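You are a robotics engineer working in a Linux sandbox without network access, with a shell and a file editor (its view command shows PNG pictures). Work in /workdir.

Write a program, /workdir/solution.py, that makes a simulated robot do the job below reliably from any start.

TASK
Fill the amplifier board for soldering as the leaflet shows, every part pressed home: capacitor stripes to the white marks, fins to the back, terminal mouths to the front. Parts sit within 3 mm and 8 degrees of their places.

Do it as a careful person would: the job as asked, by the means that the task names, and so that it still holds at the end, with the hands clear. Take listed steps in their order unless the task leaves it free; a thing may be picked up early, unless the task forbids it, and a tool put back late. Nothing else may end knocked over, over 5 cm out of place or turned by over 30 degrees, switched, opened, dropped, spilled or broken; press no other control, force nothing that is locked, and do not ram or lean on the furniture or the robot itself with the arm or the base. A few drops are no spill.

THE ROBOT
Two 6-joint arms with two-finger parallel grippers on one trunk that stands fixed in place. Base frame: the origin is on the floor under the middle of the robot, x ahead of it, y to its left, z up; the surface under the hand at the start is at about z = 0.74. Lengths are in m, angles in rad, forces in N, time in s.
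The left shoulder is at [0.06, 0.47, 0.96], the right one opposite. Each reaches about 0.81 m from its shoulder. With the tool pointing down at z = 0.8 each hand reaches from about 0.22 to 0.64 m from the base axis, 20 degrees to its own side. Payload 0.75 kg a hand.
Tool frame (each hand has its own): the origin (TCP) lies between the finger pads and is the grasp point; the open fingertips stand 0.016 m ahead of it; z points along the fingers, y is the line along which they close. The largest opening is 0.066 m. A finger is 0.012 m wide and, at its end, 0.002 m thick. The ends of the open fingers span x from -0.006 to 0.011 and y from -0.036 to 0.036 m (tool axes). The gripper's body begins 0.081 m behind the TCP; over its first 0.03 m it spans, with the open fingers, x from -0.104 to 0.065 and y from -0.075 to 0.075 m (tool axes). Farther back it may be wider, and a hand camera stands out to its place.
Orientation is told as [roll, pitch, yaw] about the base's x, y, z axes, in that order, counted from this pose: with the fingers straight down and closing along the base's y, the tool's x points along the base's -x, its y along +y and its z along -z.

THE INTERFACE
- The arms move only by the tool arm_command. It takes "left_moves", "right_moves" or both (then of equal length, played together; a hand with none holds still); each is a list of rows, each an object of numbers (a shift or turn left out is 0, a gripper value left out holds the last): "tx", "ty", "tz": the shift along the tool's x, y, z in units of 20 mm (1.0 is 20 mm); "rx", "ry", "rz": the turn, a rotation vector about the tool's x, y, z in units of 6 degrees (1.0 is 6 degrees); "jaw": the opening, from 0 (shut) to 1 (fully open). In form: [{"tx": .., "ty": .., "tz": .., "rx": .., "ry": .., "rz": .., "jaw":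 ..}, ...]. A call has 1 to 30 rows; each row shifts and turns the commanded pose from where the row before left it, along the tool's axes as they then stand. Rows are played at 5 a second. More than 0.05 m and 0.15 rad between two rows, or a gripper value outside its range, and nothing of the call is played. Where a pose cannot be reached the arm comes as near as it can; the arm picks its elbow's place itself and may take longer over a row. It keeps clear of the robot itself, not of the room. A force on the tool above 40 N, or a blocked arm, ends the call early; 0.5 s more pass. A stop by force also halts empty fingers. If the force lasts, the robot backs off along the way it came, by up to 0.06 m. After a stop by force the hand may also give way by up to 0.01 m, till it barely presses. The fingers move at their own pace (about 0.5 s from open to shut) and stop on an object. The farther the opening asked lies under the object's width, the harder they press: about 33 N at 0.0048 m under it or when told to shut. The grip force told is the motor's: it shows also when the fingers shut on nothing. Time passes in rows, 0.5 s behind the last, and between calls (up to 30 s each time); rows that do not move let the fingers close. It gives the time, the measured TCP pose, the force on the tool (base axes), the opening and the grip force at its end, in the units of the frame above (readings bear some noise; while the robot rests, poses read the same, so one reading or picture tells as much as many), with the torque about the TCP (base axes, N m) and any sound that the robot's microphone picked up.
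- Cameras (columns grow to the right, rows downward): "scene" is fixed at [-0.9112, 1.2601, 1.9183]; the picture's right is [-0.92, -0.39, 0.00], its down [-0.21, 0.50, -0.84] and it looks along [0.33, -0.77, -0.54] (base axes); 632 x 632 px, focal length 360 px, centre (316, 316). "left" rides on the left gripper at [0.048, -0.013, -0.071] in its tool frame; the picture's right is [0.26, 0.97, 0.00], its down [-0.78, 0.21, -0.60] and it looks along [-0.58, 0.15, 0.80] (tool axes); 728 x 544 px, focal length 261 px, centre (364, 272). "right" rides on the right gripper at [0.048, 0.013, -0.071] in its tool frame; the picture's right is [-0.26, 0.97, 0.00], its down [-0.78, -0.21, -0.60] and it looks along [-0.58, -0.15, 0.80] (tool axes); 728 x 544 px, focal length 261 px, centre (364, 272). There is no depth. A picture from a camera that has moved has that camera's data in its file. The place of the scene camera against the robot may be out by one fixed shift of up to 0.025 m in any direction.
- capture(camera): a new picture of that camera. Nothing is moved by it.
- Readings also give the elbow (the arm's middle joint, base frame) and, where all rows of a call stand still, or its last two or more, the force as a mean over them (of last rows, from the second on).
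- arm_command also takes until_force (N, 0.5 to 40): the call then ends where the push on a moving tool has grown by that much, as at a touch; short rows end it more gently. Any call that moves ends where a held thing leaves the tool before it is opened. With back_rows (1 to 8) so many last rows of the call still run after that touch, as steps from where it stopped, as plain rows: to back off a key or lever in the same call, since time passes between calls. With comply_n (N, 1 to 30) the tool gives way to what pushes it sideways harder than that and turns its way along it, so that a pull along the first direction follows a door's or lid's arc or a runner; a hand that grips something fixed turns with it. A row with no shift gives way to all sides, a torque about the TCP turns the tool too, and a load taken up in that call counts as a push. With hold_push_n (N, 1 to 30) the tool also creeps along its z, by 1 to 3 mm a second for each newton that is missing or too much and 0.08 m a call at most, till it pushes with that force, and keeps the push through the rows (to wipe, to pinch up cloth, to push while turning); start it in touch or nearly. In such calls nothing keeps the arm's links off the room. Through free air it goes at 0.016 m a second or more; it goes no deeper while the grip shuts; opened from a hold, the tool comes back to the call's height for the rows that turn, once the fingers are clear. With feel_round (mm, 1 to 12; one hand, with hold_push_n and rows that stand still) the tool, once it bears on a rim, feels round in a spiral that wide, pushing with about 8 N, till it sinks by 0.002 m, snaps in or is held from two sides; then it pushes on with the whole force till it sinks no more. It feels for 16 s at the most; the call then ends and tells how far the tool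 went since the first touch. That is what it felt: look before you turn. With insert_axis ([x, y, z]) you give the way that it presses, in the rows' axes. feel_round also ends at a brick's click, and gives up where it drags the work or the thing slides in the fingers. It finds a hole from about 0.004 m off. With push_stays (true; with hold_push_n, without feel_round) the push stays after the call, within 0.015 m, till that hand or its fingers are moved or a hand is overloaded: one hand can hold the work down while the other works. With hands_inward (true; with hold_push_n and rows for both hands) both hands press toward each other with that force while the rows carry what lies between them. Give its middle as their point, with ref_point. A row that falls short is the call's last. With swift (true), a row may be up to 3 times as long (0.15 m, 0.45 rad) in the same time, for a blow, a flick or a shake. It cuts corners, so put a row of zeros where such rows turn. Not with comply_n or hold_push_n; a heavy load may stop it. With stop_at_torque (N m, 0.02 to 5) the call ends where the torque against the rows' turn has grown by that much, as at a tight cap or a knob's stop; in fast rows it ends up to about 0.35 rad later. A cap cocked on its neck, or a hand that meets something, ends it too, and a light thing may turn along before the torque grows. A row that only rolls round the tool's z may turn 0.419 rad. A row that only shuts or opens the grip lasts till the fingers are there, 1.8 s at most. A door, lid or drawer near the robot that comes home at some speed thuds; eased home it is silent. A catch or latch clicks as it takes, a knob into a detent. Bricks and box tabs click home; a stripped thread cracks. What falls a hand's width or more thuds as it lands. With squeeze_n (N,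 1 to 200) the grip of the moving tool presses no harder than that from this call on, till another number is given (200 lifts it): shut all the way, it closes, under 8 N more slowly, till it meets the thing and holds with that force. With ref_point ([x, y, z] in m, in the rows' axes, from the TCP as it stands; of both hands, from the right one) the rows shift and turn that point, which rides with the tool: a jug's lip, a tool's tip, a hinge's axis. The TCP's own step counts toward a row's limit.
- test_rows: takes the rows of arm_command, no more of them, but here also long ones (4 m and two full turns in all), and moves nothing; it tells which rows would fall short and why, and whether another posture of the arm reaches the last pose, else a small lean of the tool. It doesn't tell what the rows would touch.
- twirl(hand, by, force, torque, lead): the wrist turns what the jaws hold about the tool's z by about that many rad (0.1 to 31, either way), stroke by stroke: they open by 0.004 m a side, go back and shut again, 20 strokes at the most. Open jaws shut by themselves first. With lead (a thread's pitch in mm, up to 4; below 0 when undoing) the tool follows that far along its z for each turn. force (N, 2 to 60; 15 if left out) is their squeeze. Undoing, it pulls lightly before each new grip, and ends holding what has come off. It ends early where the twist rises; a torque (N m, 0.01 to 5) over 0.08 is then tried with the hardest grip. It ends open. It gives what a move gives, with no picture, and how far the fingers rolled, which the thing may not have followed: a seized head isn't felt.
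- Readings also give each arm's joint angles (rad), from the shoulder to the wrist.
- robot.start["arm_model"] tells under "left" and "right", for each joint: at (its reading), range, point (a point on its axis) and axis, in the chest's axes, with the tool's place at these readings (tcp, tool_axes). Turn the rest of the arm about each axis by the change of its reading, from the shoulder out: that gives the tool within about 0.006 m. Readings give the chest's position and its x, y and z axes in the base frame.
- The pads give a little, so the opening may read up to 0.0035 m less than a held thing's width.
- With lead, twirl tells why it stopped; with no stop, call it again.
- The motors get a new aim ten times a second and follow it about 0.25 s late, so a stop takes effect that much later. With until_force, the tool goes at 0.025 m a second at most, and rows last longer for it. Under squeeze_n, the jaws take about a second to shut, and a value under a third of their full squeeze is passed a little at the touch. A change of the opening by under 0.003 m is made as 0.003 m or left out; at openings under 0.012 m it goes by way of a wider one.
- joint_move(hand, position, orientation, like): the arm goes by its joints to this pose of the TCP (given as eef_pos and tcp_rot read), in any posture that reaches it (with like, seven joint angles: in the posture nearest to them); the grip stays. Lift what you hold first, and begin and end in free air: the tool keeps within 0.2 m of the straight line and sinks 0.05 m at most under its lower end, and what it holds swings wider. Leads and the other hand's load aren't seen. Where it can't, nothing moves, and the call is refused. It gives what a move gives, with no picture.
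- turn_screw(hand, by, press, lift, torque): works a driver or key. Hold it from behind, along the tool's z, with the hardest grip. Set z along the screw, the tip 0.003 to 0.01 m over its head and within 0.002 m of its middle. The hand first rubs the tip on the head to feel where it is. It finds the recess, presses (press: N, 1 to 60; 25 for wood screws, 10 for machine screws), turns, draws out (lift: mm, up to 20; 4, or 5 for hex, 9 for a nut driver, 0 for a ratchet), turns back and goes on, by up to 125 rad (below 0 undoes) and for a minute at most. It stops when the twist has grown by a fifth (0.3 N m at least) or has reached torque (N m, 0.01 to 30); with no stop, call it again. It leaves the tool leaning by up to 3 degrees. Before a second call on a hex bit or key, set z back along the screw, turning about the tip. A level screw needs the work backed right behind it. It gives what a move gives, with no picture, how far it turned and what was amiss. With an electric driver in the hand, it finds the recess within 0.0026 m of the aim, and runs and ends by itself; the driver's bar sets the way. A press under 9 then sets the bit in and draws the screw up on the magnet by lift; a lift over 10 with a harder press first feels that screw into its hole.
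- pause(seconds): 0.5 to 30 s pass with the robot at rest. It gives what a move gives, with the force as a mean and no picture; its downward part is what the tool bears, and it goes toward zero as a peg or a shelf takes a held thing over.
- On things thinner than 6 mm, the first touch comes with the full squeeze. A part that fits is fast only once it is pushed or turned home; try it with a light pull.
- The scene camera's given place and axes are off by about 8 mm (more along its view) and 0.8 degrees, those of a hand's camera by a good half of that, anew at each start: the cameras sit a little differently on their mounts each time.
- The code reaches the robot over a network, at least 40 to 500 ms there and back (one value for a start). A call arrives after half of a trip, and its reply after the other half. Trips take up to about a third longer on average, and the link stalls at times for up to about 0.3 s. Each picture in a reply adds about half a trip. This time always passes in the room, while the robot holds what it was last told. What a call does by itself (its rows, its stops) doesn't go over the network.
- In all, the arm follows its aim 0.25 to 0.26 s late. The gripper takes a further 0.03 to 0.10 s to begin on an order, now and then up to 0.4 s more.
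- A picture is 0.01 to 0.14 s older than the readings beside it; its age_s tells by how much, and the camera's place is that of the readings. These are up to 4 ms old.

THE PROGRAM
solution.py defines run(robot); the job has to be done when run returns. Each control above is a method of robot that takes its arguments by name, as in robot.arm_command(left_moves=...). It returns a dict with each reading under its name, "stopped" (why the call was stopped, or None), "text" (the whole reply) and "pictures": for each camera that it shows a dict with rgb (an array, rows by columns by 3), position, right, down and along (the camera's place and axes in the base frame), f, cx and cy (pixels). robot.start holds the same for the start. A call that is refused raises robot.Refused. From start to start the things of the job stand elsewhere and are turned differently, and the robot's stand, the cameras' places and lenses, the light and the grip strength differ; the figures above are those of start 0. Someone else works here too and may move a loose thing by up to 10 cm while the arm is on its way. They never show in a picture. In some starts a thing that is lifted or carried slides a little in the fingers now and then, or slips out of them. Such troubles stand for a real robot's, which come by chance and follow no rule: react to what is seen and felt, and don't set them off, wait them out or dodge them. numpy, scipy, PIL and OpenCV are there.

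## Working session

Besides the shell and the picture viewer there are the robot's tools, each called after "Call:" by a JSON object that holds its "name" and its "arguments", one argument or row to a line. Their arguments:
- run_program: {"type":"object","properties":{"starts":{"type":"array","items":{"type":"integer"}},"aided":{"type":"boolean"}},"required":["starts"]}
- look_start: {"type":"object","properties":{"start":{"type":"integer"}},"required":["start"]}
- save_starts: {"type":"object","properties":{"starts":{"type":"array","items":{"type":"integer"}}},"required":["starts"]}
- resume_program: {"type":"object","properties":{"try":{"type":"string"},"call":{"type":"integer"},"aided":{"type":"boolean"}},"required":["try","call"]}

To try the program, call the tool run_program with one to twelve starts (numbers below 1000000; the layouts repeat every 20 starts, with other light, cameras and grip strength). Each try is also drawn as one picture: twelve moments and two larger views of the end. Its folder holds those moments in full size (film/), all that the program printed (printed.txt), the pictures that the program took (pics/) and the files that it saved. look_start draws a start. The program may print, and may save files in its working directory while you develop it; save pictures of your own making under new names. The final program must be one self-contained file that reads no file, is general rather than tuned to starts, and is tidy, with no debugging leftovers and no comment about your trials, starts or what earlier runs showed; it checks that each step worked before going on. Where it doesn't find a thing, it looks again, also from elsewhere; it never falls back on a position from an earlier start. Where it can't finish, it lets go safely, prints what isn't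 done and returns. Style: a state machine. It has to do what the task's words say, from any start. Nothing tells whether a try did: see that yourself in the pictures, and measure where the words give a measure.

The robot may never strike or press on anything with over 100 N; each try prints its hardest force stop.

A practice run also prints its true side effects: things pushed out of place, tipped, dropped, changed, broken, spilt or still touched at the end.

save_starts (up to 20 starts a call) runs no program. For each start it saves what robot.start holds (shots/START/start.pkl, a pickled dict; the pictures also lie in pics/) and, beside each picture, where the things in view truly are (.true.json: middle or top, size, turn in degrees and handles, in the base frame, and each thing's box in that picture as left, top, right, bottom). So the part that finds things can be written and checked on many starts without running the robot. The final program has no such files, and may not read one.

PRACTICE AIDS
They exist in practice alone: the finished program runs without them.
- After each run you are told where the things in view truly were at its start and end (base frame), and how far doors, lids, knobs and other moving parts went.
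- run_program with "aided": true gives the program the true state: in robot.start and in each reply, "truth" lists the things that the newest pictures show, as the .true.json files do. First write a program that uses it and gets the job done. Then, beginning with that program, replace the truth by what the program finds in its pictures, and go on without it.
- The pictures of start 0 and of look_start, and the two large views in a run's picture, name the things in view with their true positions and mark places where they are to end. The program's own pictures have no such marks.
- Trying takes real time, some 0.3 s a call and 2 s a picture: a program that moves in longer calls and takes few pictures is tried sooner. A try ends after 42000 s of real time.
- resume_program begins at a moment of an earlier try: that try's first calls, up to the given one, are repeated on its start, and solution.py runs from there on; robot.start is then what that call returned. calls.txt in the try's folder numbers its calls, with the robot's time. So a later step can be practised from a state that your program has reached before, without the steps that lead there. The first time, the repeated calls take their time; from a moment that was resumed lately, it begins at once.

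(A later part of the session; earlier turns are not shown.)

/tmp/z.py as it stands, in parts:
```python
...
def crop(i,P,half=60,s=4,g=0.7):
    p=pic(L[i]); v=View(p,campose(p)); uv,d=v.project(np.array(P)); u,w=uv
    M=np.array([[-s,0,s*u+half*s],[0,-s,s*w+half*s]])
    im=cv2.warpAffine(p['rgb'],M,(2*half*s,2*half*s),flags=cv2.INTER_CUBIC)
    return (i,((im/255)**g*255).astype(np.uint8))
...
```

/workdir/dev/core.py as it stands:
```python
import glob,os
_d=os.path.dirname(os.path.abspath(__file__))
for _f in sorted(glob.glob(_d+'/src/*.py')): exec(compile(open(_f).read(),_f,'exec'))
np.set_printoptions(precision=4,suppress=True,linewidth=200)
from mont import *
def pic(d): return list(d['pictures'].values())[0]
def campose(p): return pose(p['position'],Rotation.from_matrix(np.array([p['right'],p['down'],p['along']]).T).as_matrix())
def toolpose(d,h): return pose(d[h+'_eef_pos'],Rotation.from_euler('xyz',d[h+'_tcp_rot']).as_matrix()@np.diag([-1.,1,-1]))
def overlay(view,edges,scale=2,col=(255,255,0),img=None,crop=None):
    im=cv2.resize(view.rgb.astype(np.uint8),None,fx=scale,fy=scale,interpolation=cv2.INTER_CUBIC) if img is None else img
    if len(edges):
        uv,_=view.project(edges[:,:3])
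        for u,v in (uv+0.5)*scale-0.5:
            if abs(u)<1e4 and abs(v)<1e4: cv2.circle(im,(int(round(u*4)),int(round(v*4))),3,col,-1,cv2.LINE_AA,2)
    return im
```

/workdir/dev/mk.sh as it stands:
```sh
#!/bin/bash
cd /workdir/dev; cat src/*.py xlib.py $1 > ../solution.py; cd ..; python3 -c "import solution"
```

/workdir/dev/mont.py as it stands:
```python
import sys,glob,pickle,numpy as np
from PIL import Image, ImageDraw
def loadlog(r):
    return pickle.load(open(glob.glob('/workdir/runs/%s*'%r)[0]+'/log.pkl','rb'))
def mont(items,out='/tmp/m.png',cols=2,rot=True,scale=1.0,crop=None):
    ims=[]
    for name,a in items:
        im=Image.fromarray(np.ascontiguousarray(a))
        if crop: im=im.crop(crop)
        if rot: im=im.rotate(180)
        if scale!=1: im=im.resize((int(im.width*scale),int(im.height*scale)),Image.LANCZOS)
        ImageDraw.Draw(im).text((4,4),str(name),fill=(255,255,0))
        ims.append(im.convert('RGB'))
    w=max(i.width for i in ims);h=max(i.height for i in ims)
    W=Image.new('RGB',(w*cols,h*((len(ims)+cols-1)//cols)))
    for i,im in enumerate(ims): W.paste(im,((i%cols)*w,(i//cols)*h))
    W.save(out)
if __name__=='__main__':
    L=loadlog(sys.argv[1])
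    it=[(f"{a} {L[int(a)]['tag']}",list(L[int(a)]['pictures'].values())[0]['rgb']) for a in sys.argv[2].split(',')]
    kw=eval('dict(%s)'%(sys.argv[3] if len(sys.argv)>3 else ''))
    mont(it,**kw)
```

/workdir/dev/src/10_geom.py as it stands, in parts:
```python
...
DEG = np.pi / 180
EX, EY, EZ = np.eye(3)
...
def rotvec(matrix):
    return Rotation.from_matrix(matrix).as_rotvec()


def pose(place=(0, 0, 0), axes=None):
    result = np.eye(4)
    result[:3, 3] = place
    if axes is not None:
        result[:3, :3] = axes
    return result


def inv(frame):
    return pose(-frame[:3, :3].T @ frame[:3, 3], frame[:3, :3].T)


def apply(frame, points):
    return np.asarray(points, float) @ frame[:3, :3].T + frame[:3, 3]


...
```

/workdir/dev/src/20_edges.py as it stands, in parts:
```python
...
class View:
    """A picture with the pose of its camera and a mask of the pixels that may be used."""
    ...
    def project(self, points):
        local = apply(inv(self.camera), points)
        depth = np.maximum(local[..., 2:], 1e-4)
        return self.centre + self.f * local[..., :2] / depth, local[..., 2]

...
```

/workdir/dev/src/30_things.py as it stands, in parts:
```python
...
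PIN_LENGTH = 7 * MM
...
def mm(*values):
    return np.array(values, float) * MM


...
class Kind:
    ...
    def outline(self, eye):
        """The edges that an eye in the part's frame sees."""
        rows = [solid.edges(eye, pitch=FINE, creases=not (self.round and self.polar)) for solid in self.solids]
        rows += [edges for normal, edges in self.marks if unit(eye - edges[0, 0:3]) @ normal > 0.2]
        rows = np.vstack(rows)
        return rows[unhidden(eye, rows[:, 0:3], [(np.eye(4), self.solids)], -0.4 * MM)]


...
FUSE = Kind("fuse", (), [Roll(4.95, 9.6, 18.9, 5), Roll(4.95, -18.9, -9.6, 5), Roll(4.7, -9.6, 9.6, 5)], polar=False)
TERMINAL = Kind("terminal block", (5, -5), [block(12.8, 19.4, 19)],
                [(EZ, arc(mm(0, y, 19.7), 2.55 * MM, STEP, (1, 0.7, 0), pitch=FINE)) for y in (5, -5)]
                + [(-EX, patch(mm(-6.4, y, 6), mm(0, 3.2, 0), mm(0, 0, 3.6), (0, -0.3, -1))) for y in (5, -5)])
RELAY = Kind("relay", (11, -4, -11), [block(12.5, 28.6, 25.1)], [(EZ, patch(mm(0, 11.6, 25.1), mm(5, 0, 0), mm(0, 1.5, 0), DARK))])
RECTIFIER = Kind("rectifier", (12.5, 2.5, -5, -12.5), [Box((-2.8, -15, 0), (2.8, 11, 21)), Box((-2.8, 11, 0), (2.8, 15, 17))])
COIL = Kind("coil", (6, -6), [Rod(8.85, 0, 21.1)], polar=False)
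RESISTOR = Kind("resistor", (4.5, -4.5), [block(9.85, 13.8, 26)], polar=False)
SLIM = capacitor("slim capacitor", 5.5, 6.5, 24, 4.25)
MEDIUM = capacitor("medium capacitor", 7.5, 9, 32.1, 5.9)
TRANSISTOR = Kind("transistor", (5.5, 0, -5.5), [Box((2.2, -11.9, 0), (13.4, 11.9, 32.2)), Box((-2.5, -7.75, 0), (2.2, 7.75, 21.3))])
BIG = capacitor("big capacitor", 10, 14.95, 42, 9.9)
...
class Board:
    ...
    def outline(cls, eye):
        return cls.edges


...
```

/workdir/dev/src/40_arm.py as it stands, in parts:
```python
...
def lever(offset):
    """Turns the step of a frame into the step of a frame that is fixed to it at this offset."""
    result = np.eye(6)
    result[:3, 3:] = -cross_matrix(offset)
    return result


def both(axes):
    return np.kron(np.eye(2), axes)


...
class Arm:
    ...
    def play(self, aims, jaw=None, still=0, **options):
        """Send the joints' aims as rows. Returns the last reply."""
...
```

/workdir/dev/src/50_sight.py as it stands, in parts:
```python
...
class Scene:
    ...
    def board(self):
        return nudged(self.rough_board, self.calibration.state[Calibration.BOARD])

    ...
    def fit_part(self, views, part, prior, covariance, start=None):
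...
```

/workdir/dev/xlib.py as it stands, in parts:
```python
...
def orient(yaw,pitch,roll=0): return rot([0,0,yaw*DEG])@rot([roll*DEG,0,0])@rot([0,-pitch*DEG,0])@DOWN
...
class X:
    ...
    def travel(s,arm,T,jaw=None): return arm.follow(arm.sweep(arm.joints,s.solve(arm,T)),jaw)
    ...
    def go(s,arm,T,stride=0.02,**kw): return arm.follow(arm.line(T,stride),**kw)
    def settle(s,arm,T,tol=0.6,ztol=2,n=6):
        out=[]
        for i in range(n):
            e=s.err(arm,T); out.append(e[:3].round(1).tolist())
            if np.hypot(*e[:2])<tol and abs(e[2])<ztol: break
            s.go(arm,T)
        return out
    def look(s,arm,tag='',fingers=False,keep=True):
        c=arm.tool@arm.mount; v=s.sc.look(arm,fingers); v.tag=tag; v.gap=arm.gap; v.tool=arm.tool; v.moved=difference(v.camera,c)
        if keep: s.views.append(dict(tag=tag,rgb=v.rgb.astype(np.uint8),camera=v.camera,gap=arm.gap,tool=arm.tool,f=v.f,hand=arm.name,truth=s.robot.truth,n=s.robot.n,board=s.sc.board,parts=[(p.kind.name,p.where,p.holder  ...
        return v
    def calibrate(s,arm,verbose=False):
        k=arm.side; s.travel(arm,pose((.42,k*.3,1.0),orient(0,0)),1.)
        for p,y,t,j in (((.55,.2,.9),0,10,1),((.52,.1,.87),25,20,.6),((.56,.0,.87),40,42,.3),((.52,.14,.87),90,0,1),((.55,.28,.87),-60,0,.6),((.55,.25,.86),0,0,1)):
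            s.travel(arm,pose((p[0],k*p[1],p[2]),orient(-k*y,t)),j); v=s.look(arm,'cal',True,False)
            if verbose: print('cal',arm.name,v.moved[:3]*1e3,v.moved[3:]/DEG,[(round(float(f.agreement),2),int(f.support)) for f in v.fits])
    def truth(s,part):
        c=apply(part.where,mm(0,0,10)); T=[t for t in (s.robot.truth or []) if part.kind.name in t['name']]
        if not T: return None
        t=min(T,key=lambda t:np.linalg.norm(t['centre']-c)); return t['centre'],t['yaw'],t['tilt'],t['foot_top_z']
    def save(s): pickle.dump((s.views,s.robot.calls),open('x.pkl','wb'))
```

```bash
cd /workdir/dev; cat > xv.py <<'E'
from core import *
import sys,glob
KINDS={k.name:k for k in(FUSE,TERMINAL,RELAY,RECTIFIER,COIL,RESISTOR,SLIM,MEDIUM,TRANSISTOR,BIG)}
def loadx(r): return pickle.load(open(glob.glob('/workdir/runs/%s*'%r)[0]+'/x.pkl','rb'))
def mkview(d): return View(dict(rgb=d['rgb'],f=d['f'],cx=364,cy=272),d['camera'])
def zoom(d,P=None,half=60,s=3.5,ov=True,g=0.7):
    v=mkview(d); P=apply(d['tool'],mm(0,0,15)) if P is None else P
    u,w=v.project(np.array(P))[0]; M=np.array([[-s,0,s*u+half*s],[0,-s,s*w+half*s]]); n=int(2*half*s)
    im=((cv2.warpAffine(d['rgb'],M,(n,n),flags=cv2.INTER_CUBIC)/255)**g*255).astype(np.uint8)
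    if ov:
        for name,F,held in d['parts']:
            if np.linalg.norm(F[:3,3]-P)>0.045: continue
            k=KINDS[name]; pts=apply(F,k.outline(apply(inv(F),v.camera[:3,3]))[::3,:3])
            tips=apply(F,np.array([[0,y,-PIN_LENGTH] for y in k.pins]).reshape(-1,3))
            for Q,c in((pts,(255,255,0)),(tips,(255,0,0))):
                for p in v.project(Q)[0]@M[:,:2].T+M[:,2]: cv2.circle(im,(int(p[0]*4),int(p[1]*4)),4,c,-1,cv2.LINE_AA,2)
    return im
if __name__=='__main__':
    V,_=loadx(sys.argv[1]); sel=eval(sys.argv[2]) if len(sys.argv)>2 else range(len(V)); kw=eval('dict(%s)'%(sys.argv[3] if len(sys.argv)>3 else ''))
    cols=kw.pop('cols',4); mont([('%d %s'%(i,V[i]['tag']),zoom(V[i],**kw)) for i in sel],cols=cols,rot=False)
E
python3 xv.py 010 "range(1,13)"
```

```text
(no output)
```

View /tmp/m.png

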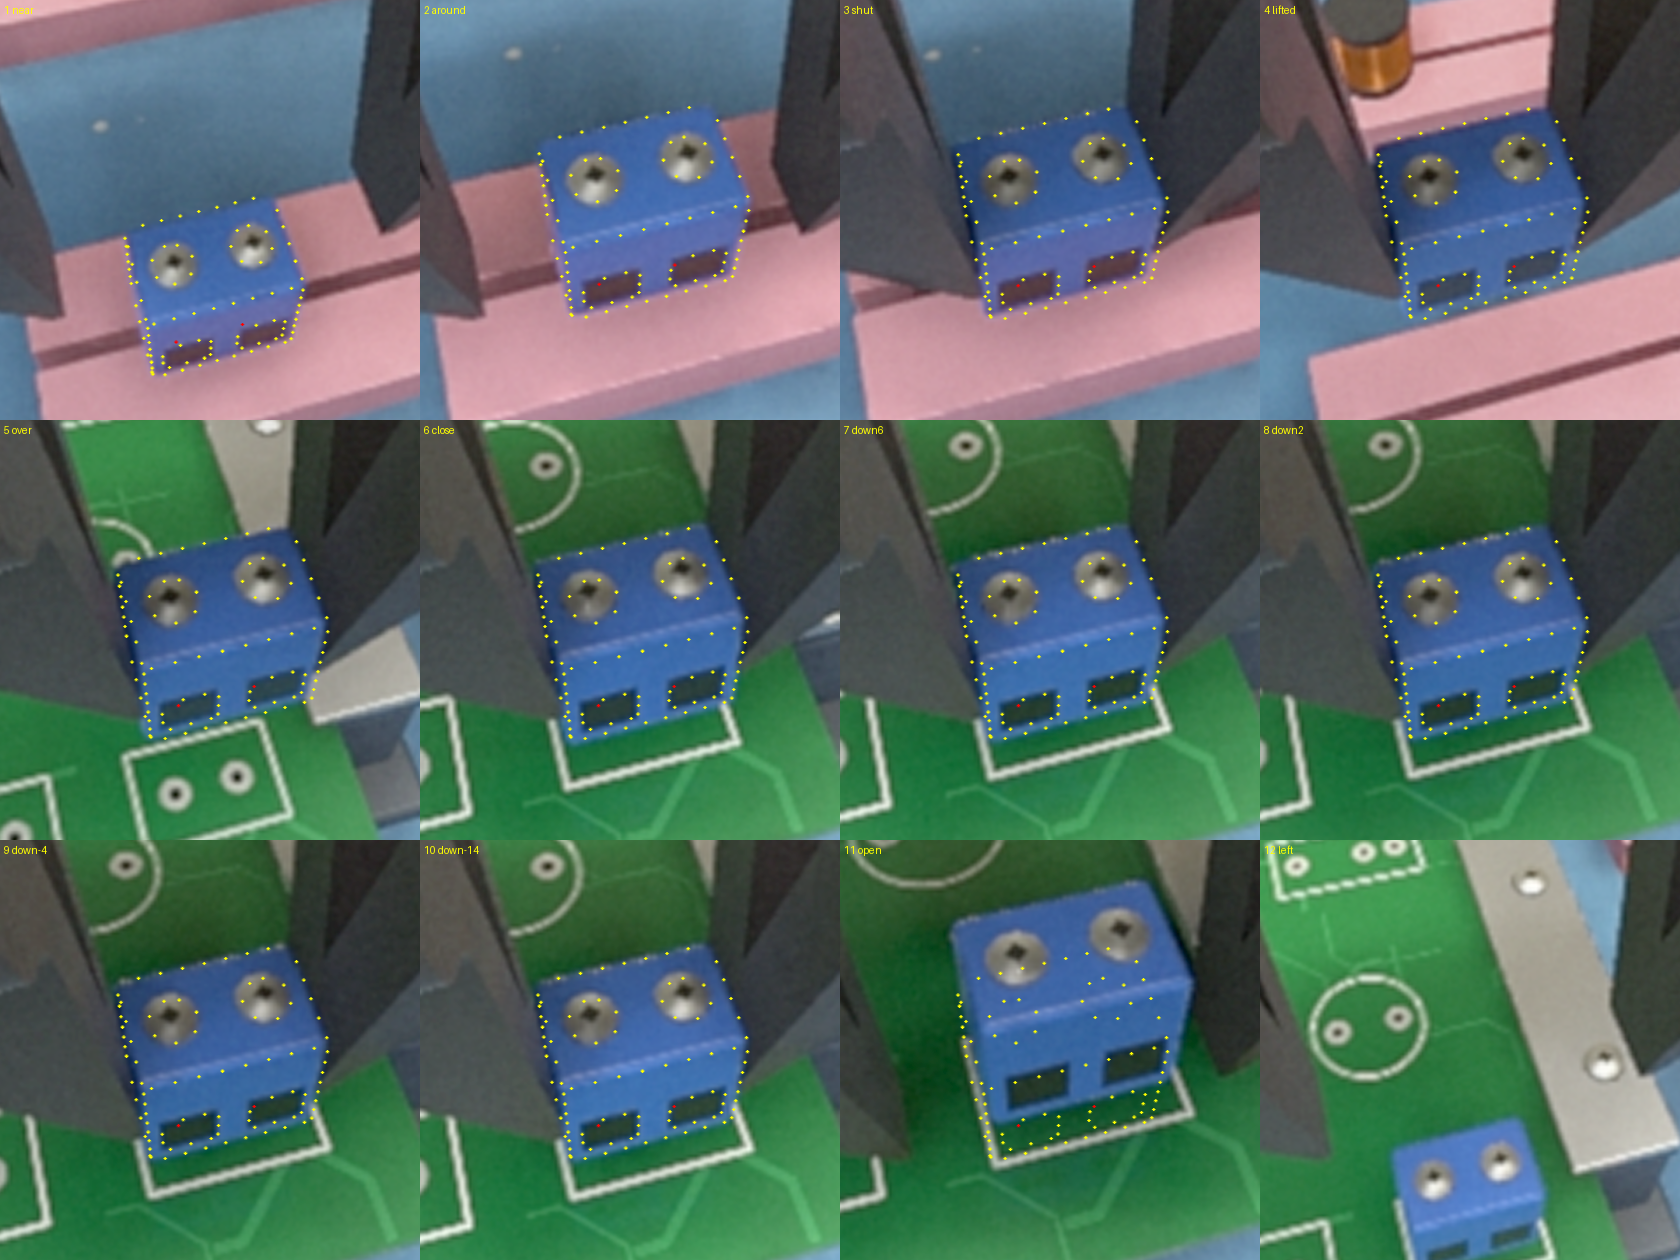

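```bash
cd /workdir; sed -n '34,60p' runs/010_start2/calls.txt | cut -c1-200; cat > solution.py <<'E'
def run(robot):
    def show(tag,r):
        print(tag,r['t'],r['right_eef_pos'],r['right_tcp_rot'],r['right_ft_force'],r['right_finger_gap'],r['stopped'],[l for l in r['text'].split('\n') if not l.startswith(('left','right','chest','t:'))])
        t=robot.capture(camera='right').get('truth',[]); print([(a['centre'],a['yaw'],a['tilt'],a['foot_top_z']) for a in t if 'terminal' in a['name'] and a['centre'][1]>-0.15])
    show('start',robot.pause(seconds=0.5))
    for n in (5,10,15,20,25,30):
        show(n,robot.arm_command(right_moves=[{'tx':0}]*10,hold_push_n=n))
E
```

```text
34 37.0 s arm_command
35 37.8 s arm_command
36 38.5 s arm_command
37 39.3 s arm_command
38 39.4 s capture
39 40.5 s arm_command
40 41.3 s arm_command
41 41.4 s capture
42 42.3 s arm_command
43 43.1 s arm_command
44 43.1 s capture
45 44.0 s arm_command
46 44.8 s arm_command
47 45.6 s arm_command
48 45.7 s capture
49 46.6 s arm_command
50 47.4 s arm_command
51 48.3 s arm_command
52 48.4 s capture
53 49.5 s arm_command
54 49.6 s capture
55 51.5 s arm_command
56 51.6 s capture
```

Call:
{"name": "resume_program", "arguments": {
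  "try": "010_start2",
  "call": 43,
  "aided": true
}}

```text
start 2: the program ran to its end; ended at 61 s after 14 calls; force stops 0; side effects: ab base is still touched; ab term0 is still touched; picture: runs/011_start2/film.png
truly, at the start (base frame, m): big capacitor middle [0.64, 0.21, 0.782], turned -90.0 degrees; big capacitor middle [0.64, 0.35, 0.782], turned 90.0 degrees; medium capacitor middle [0.565, 0.21, 0.777], turned -90.0 degrees; medium capacitor middle [0.64, -0.35, 0.777], turned -90.0 degrees; slim capacitor middle [0.49, 0.28, 0.773], turned 90.0 degrees; cement resistor middle [0.49, 0.21, 0.774], turned -90.0 degrees; cement resistor middle [0.565, 0.28, 0.774], turned -90.0 degrees; copper coil middle [0.565, 0.35, 0.772], turned -90.0 degrees; copper coil middle [0.565, -0.21, 0.772], turned -90.0 degrees; finned transistor middle [0.645, 0.28, 0.777], turned -90.0 degrees; finned transistor middle [0.645, -0.21, 0.777], turned -90.0 degrees; speaker relay middle [0.64, -0.28, 0.774], turned 90.0 degrees; bridge rectifier middle [0.49, 0.35, 0.772], turned -90.0 degrees; terminal block middle [0.49, -0.21, 0.771], turned -90.0 degrees; terminal block middle [0.565, -0.28, 0.771], turned 90.0 degrees; cartridge fuse middle [0.459, -0.045, 0.764], turned -90.0 degrees
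truly, at the end (base frame, m): big capacitor middle [0.64, 0.21, 0.782], turned -90.0 degrees; big capacitor middle [0.64, 0.35, 0.782], turned 90.0 degrees; medium capacitor middle [0.565, 0.21, 0.777], turned -90.0 degrees; medium capacitor middle [0.64, -0.35, 0.777], turned -90.0 degrees; slim capacitor middle [0.49, 0.28, 0.773], turned 90.0 degrees; cement resistor middle [0.49, 0.21, 0.774], turned -90.0 degrees; cement resistor middle [0.565, 0.28, 0.774], turned -90.0 degrees; cement resistor middle [0.49, -0.28, 0.774], turned -90.0 degrees; cement resistor middle [0.565, -0.35, 0.774], turned -90.0 degrees; copper coil middle [0.565, 0.35, 0.772], turned -90.0 degrees; copper coil middle [0.565, -0.21, 0.772], turned -90.0 degrees; finned transistor middle [0.645, 0.28, 0.777], turned -90.0 degrees; finned transistor middle [0.646, -0.21, 0.777], turned -90.0 degrees; speaker relay middle [0.64, -0.28, 0.774], turned 90.0 degrees; bridge rectifier middle [0.49, 0.35, 0.772], turned -90.0 degrees; terminal block middle [0.538, -0.116, 0.801], turned -90.0 degrees
start 44.1 [0.5332, -0.1124, 0.8228] [0.065, 0.011, -0.108] [1.3, 0.8, 4.9] 0.0189 None []
[([0.531, -0.116, 0.804], -90.0, 1, [0.791, 0.818])]
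5 46.8 [0.5333, -0.1124, 0.8227] [0.065, 0.011, -0.108] [-0.2, -0.2, 7.7] 0.0189 None []
[([0.531, -0.116, 0.804], -90.0, 1, [0.791, 0.817])]
10 49.5 [0.5335, -0.1124, 0.8226] [0.066, 0.011, -0.108] [-2.0, -1.8, 10.4] 0.0189 None []
[([0.532, -0.116, 0.804], -90.0, 1, [0.791, 0.817])]
15 52.2 [0.5339, -0.1122, 0.8222] [0.068, 0.007, -0.108] [-7.0, -4.1, 14.9] 0.0189 None []
[([0.532, -0.116, 0.804], -90.0, 2, [0.791, 0.817])]
20 54.9 [0.5351, -0.1118, 0.822] [0.07, 0.002, -0.108] [-8.7, -6.3, 20.4] 0.0189 None []
[([0.533, -0.116, 0.804], -90.0, 2, [0.791, 0.818])]
25 57.6 [0.5393, -0.1125, 0.8172] [0.075, -0.011, -0.11] [-5.9, -4.8, 24.0] 0.0189 None []
[([0.536, -0.116, 0.802], -90.0, 13, [0.787, 0.816])]
30 60.5 [0.5428, -0.1121, 0.8137] [0.084, -0.023, -0.113] [-10.0, -9.1, 27.3] 0.0189 None []
[([0.538, -0.116, 0.801], -90.0, 24, [0.786, 0.816])]
```

```bash
cd /workdir; ls runs/011_start2 runs/011_start2/pics runs/011_start2/film; python3 - <<'E'
from PIL import Image
import glob
fs=sorted(glob.glob('runs/011_start2/pics/*right.png'))[-4:]
W=Image.new('RGB',(1600,400))
for i,f in enumerate(fs): W.paste(Image.open(f).crop((305,150,435,280)).rotate(180).resize((400,400),Image.BICUBIC),(400*i,0))
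W.save('/tmp/m.png')
E
```

```text
runs/011_start2:
calls.txt
film
film.png
pics
printed.txt
solution.py

runs/011_start2/film:
00_0s.png
01_6s.png
02_12s.png
03_17s.png
04_23s.png
05_28s.png
06_34s.png
07_39s.png
08_47s.png
09_52s.png
10_58s.png
11_61s.png

runs/011_start2/pics:
053_right.json
053_right.png
056_right.json
056_right.png
058_right.json
058_right.png
061_right.json
061_right.png
063_right.json
063_right.png
066_right.json
066_right.png
068_right.json
068_right.png
```

View /tmp/m.png

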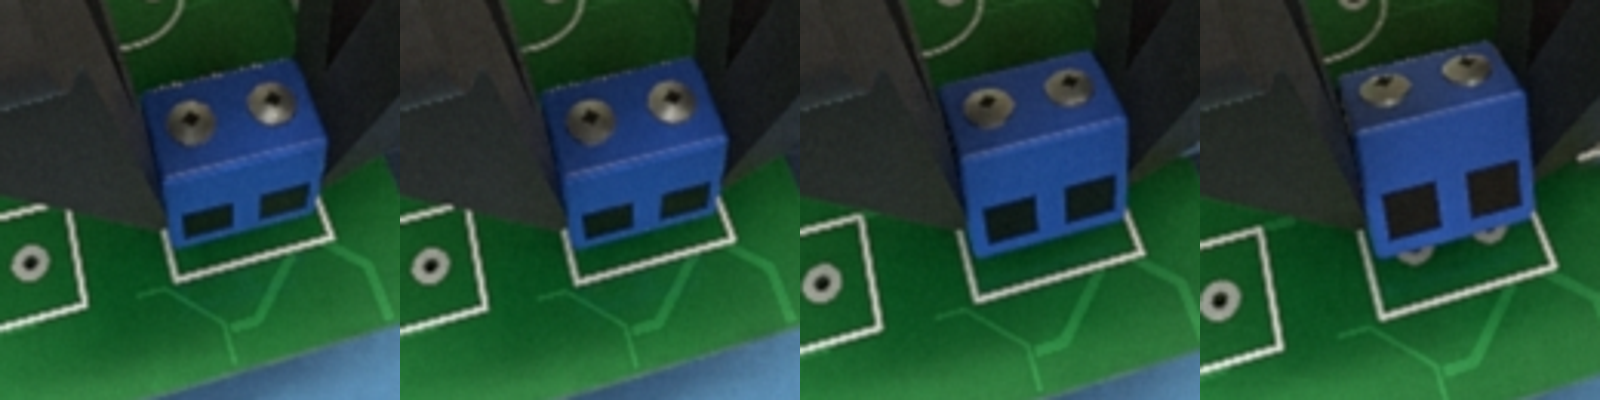

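View /workdir/runs/011_start2/film.png

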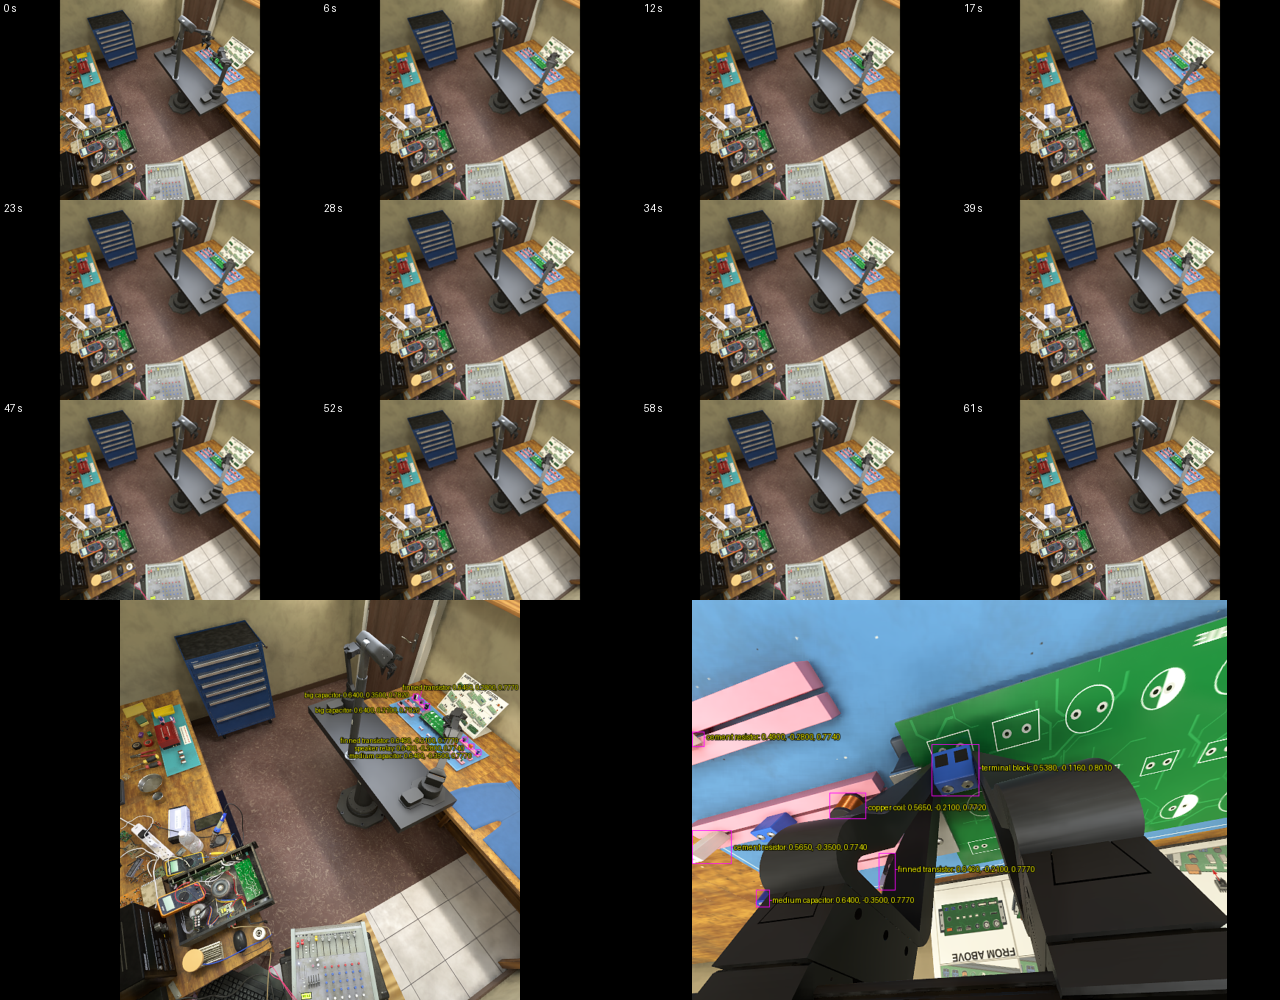

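```bash
cd /workdir/dev; cat >> xlib.py <<'E'
    def refit(s,arm,part,tag=''):
        v=s.look(arm,tag); T=arm.tool; W=part.where; pv=pose(apply(T,mm(2.5,0,12)))
        cov=both(T[:3,:3])@np.diag(np.r_[mm(.5,.4,.5),np.array([1.5,6,1.5])*DEG]**2)@both(T[:3,:3]).T
        Lv=lever(W[:3,3]-pv[:3,3]); f=s.sc.fit_part([v],part,W,Lv@cov@Lv.T)
        if f.agreement>0.3: part.frame=inv(T)@f.frame; s.views[-1]['parts']=[(p.kind.name,p.where,p.holder is not None) for p in s.sc.parts]
        return f
    def tips(s,part,place):
        W=inv(place)@part.where; return 'tip',apply(W,-EZ*PIN_LENGTH)*1e3,'rot',rotvec(W[:3,:3])/DEG
def up(T,d,dx=0,dy=0): return pose(T[:3,3]+mm(dx,dy,d),T[:3,:3])
def notes(r): return [l for l in r['text'].split('\n') if not l.startswith(('left','right','chest','t:'))] or ''
E
cat > x2.py <<'E'
def run(robot):
    x=X(robot); a=x.R
    try:
        x.travel(x.L,pose((.35,.45,1.0),orient(0,0)))
        x.calibrate(a)
        part=x.part(.49,-.21); G=pose((.49+.0025,-.21,.7645+.021),orient(0,0))
        x.travel(a,up(G,40),0.55); x.look(a,'hover'); x.settle(a,up(G,20))
        x.go(a,G,0.006); x.settle(a,G)
        a.play([],0,still=1); part.frame=inv(a.tool)@part.frame; part.holder=a
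        x.go(a,up(G,10),0.004); x.go(a,up(G,60),0.01); x.refit(a,part,'lifted')
        place=x.sc.board@pose(mm(-43,-117,0)); x.travel(a,up(place@inv(part.frame),40)); x.refit(a,part,'over'); place=x.sc.board@pose(mm(-43,-117,0))
        x.go(a,up(place@inv(part.frame),18))
        for dx,dy in [(0,5),(5,0),(0,0),(0,0),(-1,0),(1,0),(0,1),(0,-1),(-2,0),(2,0),(0,2),(0,-2),(0,0)]:
            S=up(place@inv(part.frame),0,dx,dy)
            x.settle(a,up(S,12),0.4,2,8); x.go(a,up(S,9)); print((dx,dy),'hover',*x.tips(part,place))
            for d in (5,0,-5):
                r=x.go(a,up(S,d),learn=False); f=x.refit(a,part,'%d,%d d%d'%(dx,dy,d)); print('   ',d,*x.tips(part,place),'F',a.force,round(f.agreement,2),x.truth(part)[1:],notes(r))
            x.go(a,up(S,14),learn=False); x.refit(a,part,'up'); print('    up',*x.tips(part,place),a.force)
    finally: x.save()
E
./mk.sh x2.py
```

```text
(no output)
```

Call:
{"name": "run_program", "arguments": {
  "starts": [2],
  "aided": true
}}

```text
start 2: the program ran to its end; ended at 173 s after 240 calls; force stops 1, the hardest at 45 N; side effects: ab base is still touched; ab term0 is still touched; picture: runs/012_start2/film.png
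truly, at the start (base frame, m): big capacitor middle [0.64, 0.21, 0.782], turned -90.0 degrees; big capacitor middle [0.64, 0.35, 0.782], turned 90.0 degrees; medium capacitor middle [0.565, 0.21, 0.777], turned -90.0 degrees; medium capacitor middle [0.64, -0.35, 0.777], turned -90.0 degrees; slim capacitor middle [0.49, 0.28, 0.773], turned 90.0 degrees; cement resistor middle [0.49, 0.21, 0.774], turned -90.0 degrees; cement resistor middle [0.565, 0.28, 0.774], turned -90.0 degrees; copper coil middle [0.565, 0.35, 0.772], turned -90.0 degrees; copper coil middle [0.565, -0.21, 0.772], turned -90.0 degrees; finned transistor middle [0.645, 0.28, 0.777], turned -90.0 degrees; finned transistor middle [0.645, -0.21, 0.777], turned -90.0 degrees; speaker relay middle [0.64, -0.28, 0.774], turned 90.0 degrees; bridge rectifier middle [0.49, 0.35, 0.772], turned -90.0 degrees; terminal block middle [0.49, -0.21, 0.771], turned -90.0 degrees; terminal block middle [0.565, -0.28, 0.771], turned 90.0 degrees; cartridge fuse middle [0.459, -0.045, 0.764], turned -90.0 degrees
truly, at the end (base frame, m): big capacitor middle [0.64, 0.21, 0.782], turned -90.0 degrees; big capacitor middle [0.64, 0.35, 0.782], turned 90.0 degrees; medium capacitor middle [0.565, 0.21, 0.777], turned -90.0 degrees; medium capacitor middle [0.64, -0.35, 0.777], turned -90.0 degrees; slim capacitor middle [0.49, 0.28, 0.773], turned 90.0 degrees; cement resistor middle [0.49, 0.21, 0.774], turned -90.0 degrees; cement resistor middle [0.565, 0.28, 0.774], turned -90.0 degrees; cement resistor middle [0.49, -0.28, 0.774], turned -90.0 degrees; cement resistor middle [0.565, -0.35, 0.774], turned -90.0 degrees; copper coil middle [0.565, 0.35, 0.772], turned -90.0 degrees; finned transistor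 middle [0.645, 0.28, 0.777], turned -90.0 degrees; finned transistor middle [0.646, -0.21, 0.777], turned -90.0 degrees; speaker relay middle [0.64, -0.28, 0.774], turned 90.0 degrees; bridge rectifier middle [0.49, 0.35, 0.772], turned -90.0 degrees; terminal block middle [0.529, -0.121, 0.805], turned -90.0 degrees; terminal block middle [0.565, -0.28, 0.771], turned 90.0 degrees
p [ 0.44 -2.78  6.61] rot [-0.77  0.78 -0.75] [-1.7 -0.5 -2. ]
(-2, 0) hover tip [-2.85 -1.34  0.24] rot [-0.16  0.3  -0.11]
    5 tip [-4.14 -1.04 -0.61] rot [0.87 6.01 0.31] F [-5.1 -4.2  6.7] 0.58 (-89.0, 2, [0.792, 0.818]) 
    0 tip [-0.93 -0.3  -0.26] rot [0.81 0.31 0.22] F [-2.3 -1.9 11. ] 0.62 (-89.0, 2, [0.792, 0.818]) 
    -5 tip [ 0.77  0.52 -1.55] rot [-0.05 -4.34 -0.32] F [-2.5 -3.9 11.4] 0.57 (-89.0, 5, [0.79, 0.817]) 
    up tip [ 1.43  0.57 11.57] rot [ 0.7  -5.19  0.28] [ 6.4  5.7 -0.6]
(2, 0) hover tip [ 0.91 -0.84 -0.66] rot [ 0.04  0.09 -0.15]
    5 tip [ 0.83 -0.99 -0.45] rot [-0.04 -0.24 -0.01] F [-6.6 -6.3  2.5] 0.6 (-90.0, 1, [0.791, 0.818]) 
    0 tip [ 0.78 -0.62 -0.79] rot [-0.02 -0.45 -0.18] F [-6.5 -5.8  5.8] 0.6 (-90.0, 1, [0.79, 0.817]) 
    -5 tip [ 1.02  0.3  -2.44] rot [ 0.16 -0.54 -0.29] F [-1.1 -1.9 13.3] 0.59 (-90.0, 1, [0.789, 0.815]) 
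    up tip [ 1.83  0.48 10.74] rot [ 0.34 -0.85 -0.13] [-2.1 -2.3 -1.1]
(0, 2) hover tip [0.42 1.42 3.96] rot [ 0.17 -0.1  -0.16]
    5 tip [0.98 1.04 0.28] rot [-0.39 -2.66  0.11] F [-6.4 -4.9  3. ] 0.56 (-89.0, 3, [0.791, 0.818]) 
    0 tip [ 1.16  1.39 -0.24] rot [-0.25 -2.71  0.1 ] F [ 2.5 -0.2 10.7] 0.57 (-89.0, 3, [0.791, 0.818]) 
    -5 tip [ 1.02  1.25 -0.51] rot [-0.42 -2.46  0.13] F [-7.6 -6.5 16. ] 0.55 (-89.0, 3, [0.791, 0.818]) 
    up tip [-3.59  0.65  3.92] rot [0.04 4.47 0.18] [-7.  -6.2  0.3]
(0, -2) hover tip [-0.03 -0.93  3.46] rot [ 0.11 -0.26  0.14]
    5 tip [ 0.79 -0.66 -1.65] rot [-1.38 -6.63  0.49] F [4.6 3.2 5.3] 0.56 (-89.0, 8, [0.79, 0.818]) 
    0 tip [ 0.61 -0.67 -1.58] rot [-1.7  -6.53  0.41] F [-6.1 -3.3  3.2] 0.6 (-89.0, 8, [0.79, 0.818]) 
    -5 tip [-0.91  0.31 -4.24] rot [-0.6  -0.64  0.36] F [ 0.1  1.9 11.5] 0.57 (-89.0, 8, [0.788, 0.816]) 
    up tip [ 1.05 -5.33  3.51] rot [-1.64 -5.81 -0.  ] [ 0.   0.2 -1.2]
(0, 0) hover tip [-3.18 -2.7  -1.27] rot [-0.12  0.9  -0.26]
    5 tip [-3.23 -3.14 -0.89] rot [-0.32  0.93  0.1 ] F [-9.6 -7.3 12. ] 0.59 (-90.0, 0, [0.792, 0.818]) 
    0 tip [-2.26 -4.2  -3.46] rot [-0.54  2.51 -0.05] F [ 3.1  0.2 34.3] 0.37 (-90.0, 1, [0.792, 0.818]) 
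    -5 tip [-3.65 -4.18 -0.55] rot [1.22 5.99 0.13] F [-6.9 -4.6  0.7] 0.6 (-90.0, 1, [0.794, 0.821]) ['stops so far: 1, the hardest at 45 N', 'stopped in row 1 (right hand): the force on the tool passed its limit at 45 N (the readings are from after the stop); the commanded pose is now the measured one']
    up tip [-2.18 -3.79 -1.23] rot [-0.68  1.82  0.18] [ 2.  -0.4 13.3]
```

```bash
cd /workdir; cat runs/012_start2/printed.txt | head -50
```

```text
(0, 5) hover tip [-0.29  5.39  3.98] rot [-0.07  0.11 -0.16]
    5 tip [ 1.61  6.3  -0.38] rot [-0.66 -0.77  0.13] F [-0.4  0.6  0.9] 0.55 (-90.0, 1, [0.792, 0.818]) 
    0 tip [ 1.83  6.52 -0.34] rot [-0.6  -1.12  0.17] F [2.9 2.  9.6] 0.55 (-89.0, 1, [0.792, 0.818]) 
    -5 tip [ 2.92  7.23 -0.2 ] rot [-0.5  -1.37  0.03] F [ 1.4  1.2 12.4] 0.56 (-89.0, 1, [0.792, 0.818]) 
    up tip [ 2.03  5.94 14.66] rot [-1.   -0.68 -0.11] [-3.8 -3.  -0.7]
(5, 0) hover tip [ 1.84 -0.86  0.36] rot [-0.1   0.57  0.49]
    5 tip [5.44 0.65 0.58] rot [-0.57 -0.55 -0.59] F [-4.  -3.1  5.1] 0.6 (-90.0, 1, [0.792, 0.818]) 
    0 tip [7.09 1.92 0.27] rot [-0.06 -0.95 -0.49] F [ 2.9  2.4 12.2] 0.61 (-90.0, 2, [0.792, 0.818]) 
    -5 tip [6.82 1.65 0.12] rot [-0.32 -0.98 -0.16] F [-7.3 -4.7 13.3] 0.61 (-90.0, 1, [0.792, 0.818]) 
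    up tip [ 5.52  1.27 12.78] rot [0.07 1.54 0.19] [-2.9 -1.3 -0.2]
(0, 0) hover tip [-0.76 -0.25  1.96] rot [-0.12  0.08 -0.05]
    5 tip [0.01 0.27 0.67] rot [-0.35 -1.93 -0.18] F [-1.  -0.2  2.8] 0.62 (-90.0, 1, [0.792, 0.819]) 
    0 tip [ 0.1   0.5  -0.19] rot [-0.56 -1.85 -0.34] F [-1.8 -1.   9.6] 0.6 (-89.0, 2, [0.791, 0.818]) 
    -5 tip [ 0.11  0.49 -0.31] rot [-0.35 -1.8  -0.36] F [-10.2  -7.   13.6] 0.61 (-89.0, 2, [0.791, 0.818]) 
    up tip [ 1.97 -0.73  7.92] rot [-0.19 -1.86 -0.19] [-1.5 -0.8 -0.6]
(0, 0) hover tip [0.87 0.25 2.82] rot [ 0.1  -0.19 -0.01]
    5 tip [0.18 0.44 0.63] rot [ 0.41 -0.48  0.05] F [-1.  -0.3  2.5] 0.59 (-89.0, 2, [0.792, 0.818]) 
    0 tip [0.28 0.62 0.04] rot [ 0.05 -0.62 -0.24] F [-2.9 -3.1 11.4] 0.62 (-89.0, 2, [0.791, 0.818]) 
    -5 tip [0.34 0.68 0.05] rot [ 0.01 -0.71 -0.2 ] F [-2.1 -2.3 14.8] 0.63 (-89.0, 2, [0.791, 0.818]) 
    up tip [-0.24 -0.14  8.21] rot [ 0.03 -0.81  0.3 ] [ 1.5  0.9 -1. ]
(-1, 0) hover tip [ 0.76 -0.22  3.96] rot [ 0.25 -0.2  -0.14]
    5 tip [0.41 0.83 0.41] rot [ 0.6   0.04 -0.19] F [ 0.2 -1.5  3.8] 0.63 (-90.0, 2, [0.791, 0.818]) 
    0 tip [0.54 0.97 0.26] rot [ 0.57  0.04 -0.18] F [-0.1 -1.5  8.3] 0.64 (-89.0, 2, [0.791, 0.818]) 
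    -5 tip [0.72 1.03 0.04] rot [ 0.44  0.03 -0.29] F [-0.4 -1.9 16. ] 0.61 (-89.0, 2, [0.791, 0.818]) 
    up tip [ 1.5   1.64 13.71] rot [0.12 0.3  0.08] [-4.  -2.8 -0.6]
(1, 0) hover tip [2.2  1.73 1.58] rot [ 0.14 -0.46 -0.14]
    5 tip [0.59 0.85 0.01] rot [-0.41  0.8  -0.33] F [-0.9  0.2  7.9] 0.64 (-89.0, 2, [0.791, 0.818]) 
    0 tip [ 0.57  0.76 -0.03] rot [-0.71  0.98 -0.3 ] F [-2.9 -1.5  8.7] 0.64 (-89.0, 2, [0.791, 0.818]) 
    -5 tip [ 0.79  0.93 -0.  ] rot [-0.52  0.92 -0.51] F [-2.9 -2.2 16.5] 0.62 (-89.0, 2, [0.791, 0.818]) 
    up tip [-0.72 -1.88  6.31] rot [-0.61  1.63 -0.2 ] [ 0.1  0.3 -1.7]
(0, 1) hover tip [1.1  0.97 3.74] rot [-0.04 -0.13  0.18]
    5 tip [0.78 1.85 0.39] rot [ 0.52 -0.28  0.21] F [-0.6 -0.6  3.5] 0.61 (-89.0, 2, [0.792, 0.818]) 
    0 tip [1.64 2.32 0.19] rot [ 1.09 -0.7   0.28] F [-0.3  0.2 11.8] 0.62 (-89.0, 2, [0.792, 0.818]) 
    -5 tip [3.36 3.39 0.44] rot [ 1.67 -1.78  0.64] F [-1.1 -1.8 15.1] 0.59 (-89.0, 2, [0.792, 0.818]) 
    up tip [ 2.4   3.79 11.03] rot [ 1.3  -0.87  0.71] [ 0.8  0.3 -1.4]
(0, -1) hover tip [ 0.71 -0.65  4.73] rot [ 0.27 -0.22 -0.23]
    5 tip [0.8  0.69 0.54] rot [ 0.54 -0.04 -0.31] F [0.4 0.  2.2] 0.64 (-90.0, 2, [0.792, 0.818]) 
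    0 tip [ 0.69  0.47 -0.62] rot [-0.06 -0.06 -0.27] F [-7.4 -3.6  7.6] 0.63 (-90.0, 2, [0.791, 0.818]) 
    -5 tip [ 0.96  0.64 -0.6 ] rot [ 0.03 -0.14 -0.34] F [-4.7 -3.5 16.4] 0.64 (-90.0, 2, [0.791, 0.818]) 
    up tip [ 0.44 -2.78  6.61] rot [-0.77  0.78 -0.75] [-1.7 -0.5 -2. ]
(-2, 0) hover tip [-2.85 -1.34  0.24] rot [-0.16  0.3  -0.11]
    5 tip [-4.14 -1.04 -0.61] rot [0.87 6.01 0.31] F [-5.1 -4.2  6.7] 0.58 (-89.0, 2, [0.792, 0.818]) 
    0 tip [-0.93 -0.3  -0.26] rot [0.81 0.31 0.22] F [-2.3 -1.9 11. ] 0.62 (-89.0, 2, [0.792, 0.818]) 
    -5 tip [ 0.77  0.52 -1.55] rot [-0.05 -4.34 -0.32] F [-2.5 -3.9 11.4] 0.57 (-89.0, 5, [0.79, 0.817]) 
    up tip [ 1.43  0.57 11.57] rot [ 0.7  -5.19  0.28] [ 6.4  5.7 -0.6]
(2, 0) hover tip [ 0.91 -0.84 -0.66] rot [ 0.04  0.09 -0.15]
    5 tip [ 0.83 -0.99 -0.45] rot [-0.04 -0.24 -0.01] F [-6.6 -6.3  2.5] 0.6 (-90.0, 1, [0.791, 0.818]) 
    0 tip [ 0.78 -0.62 -0.79] rot [-0.02 -0.45 -0.18] F [-6.5 -5.8  5.8] 0.6 (-90.0, 1, [0.79, 0.817]) 
    -5 tip [ 1.02  0.3  -2.44] rot [ 0.16 -0.54 -0.29] F [-1.1 -1.9 13.3] 0.59 (-90.0, 1, [0.789, 0.815]) 
    up tip [ 1.83  0.48 10.74] rot [ 0.34 -0.85 -0.13] [-2.1 -2.3 -1.1]
```

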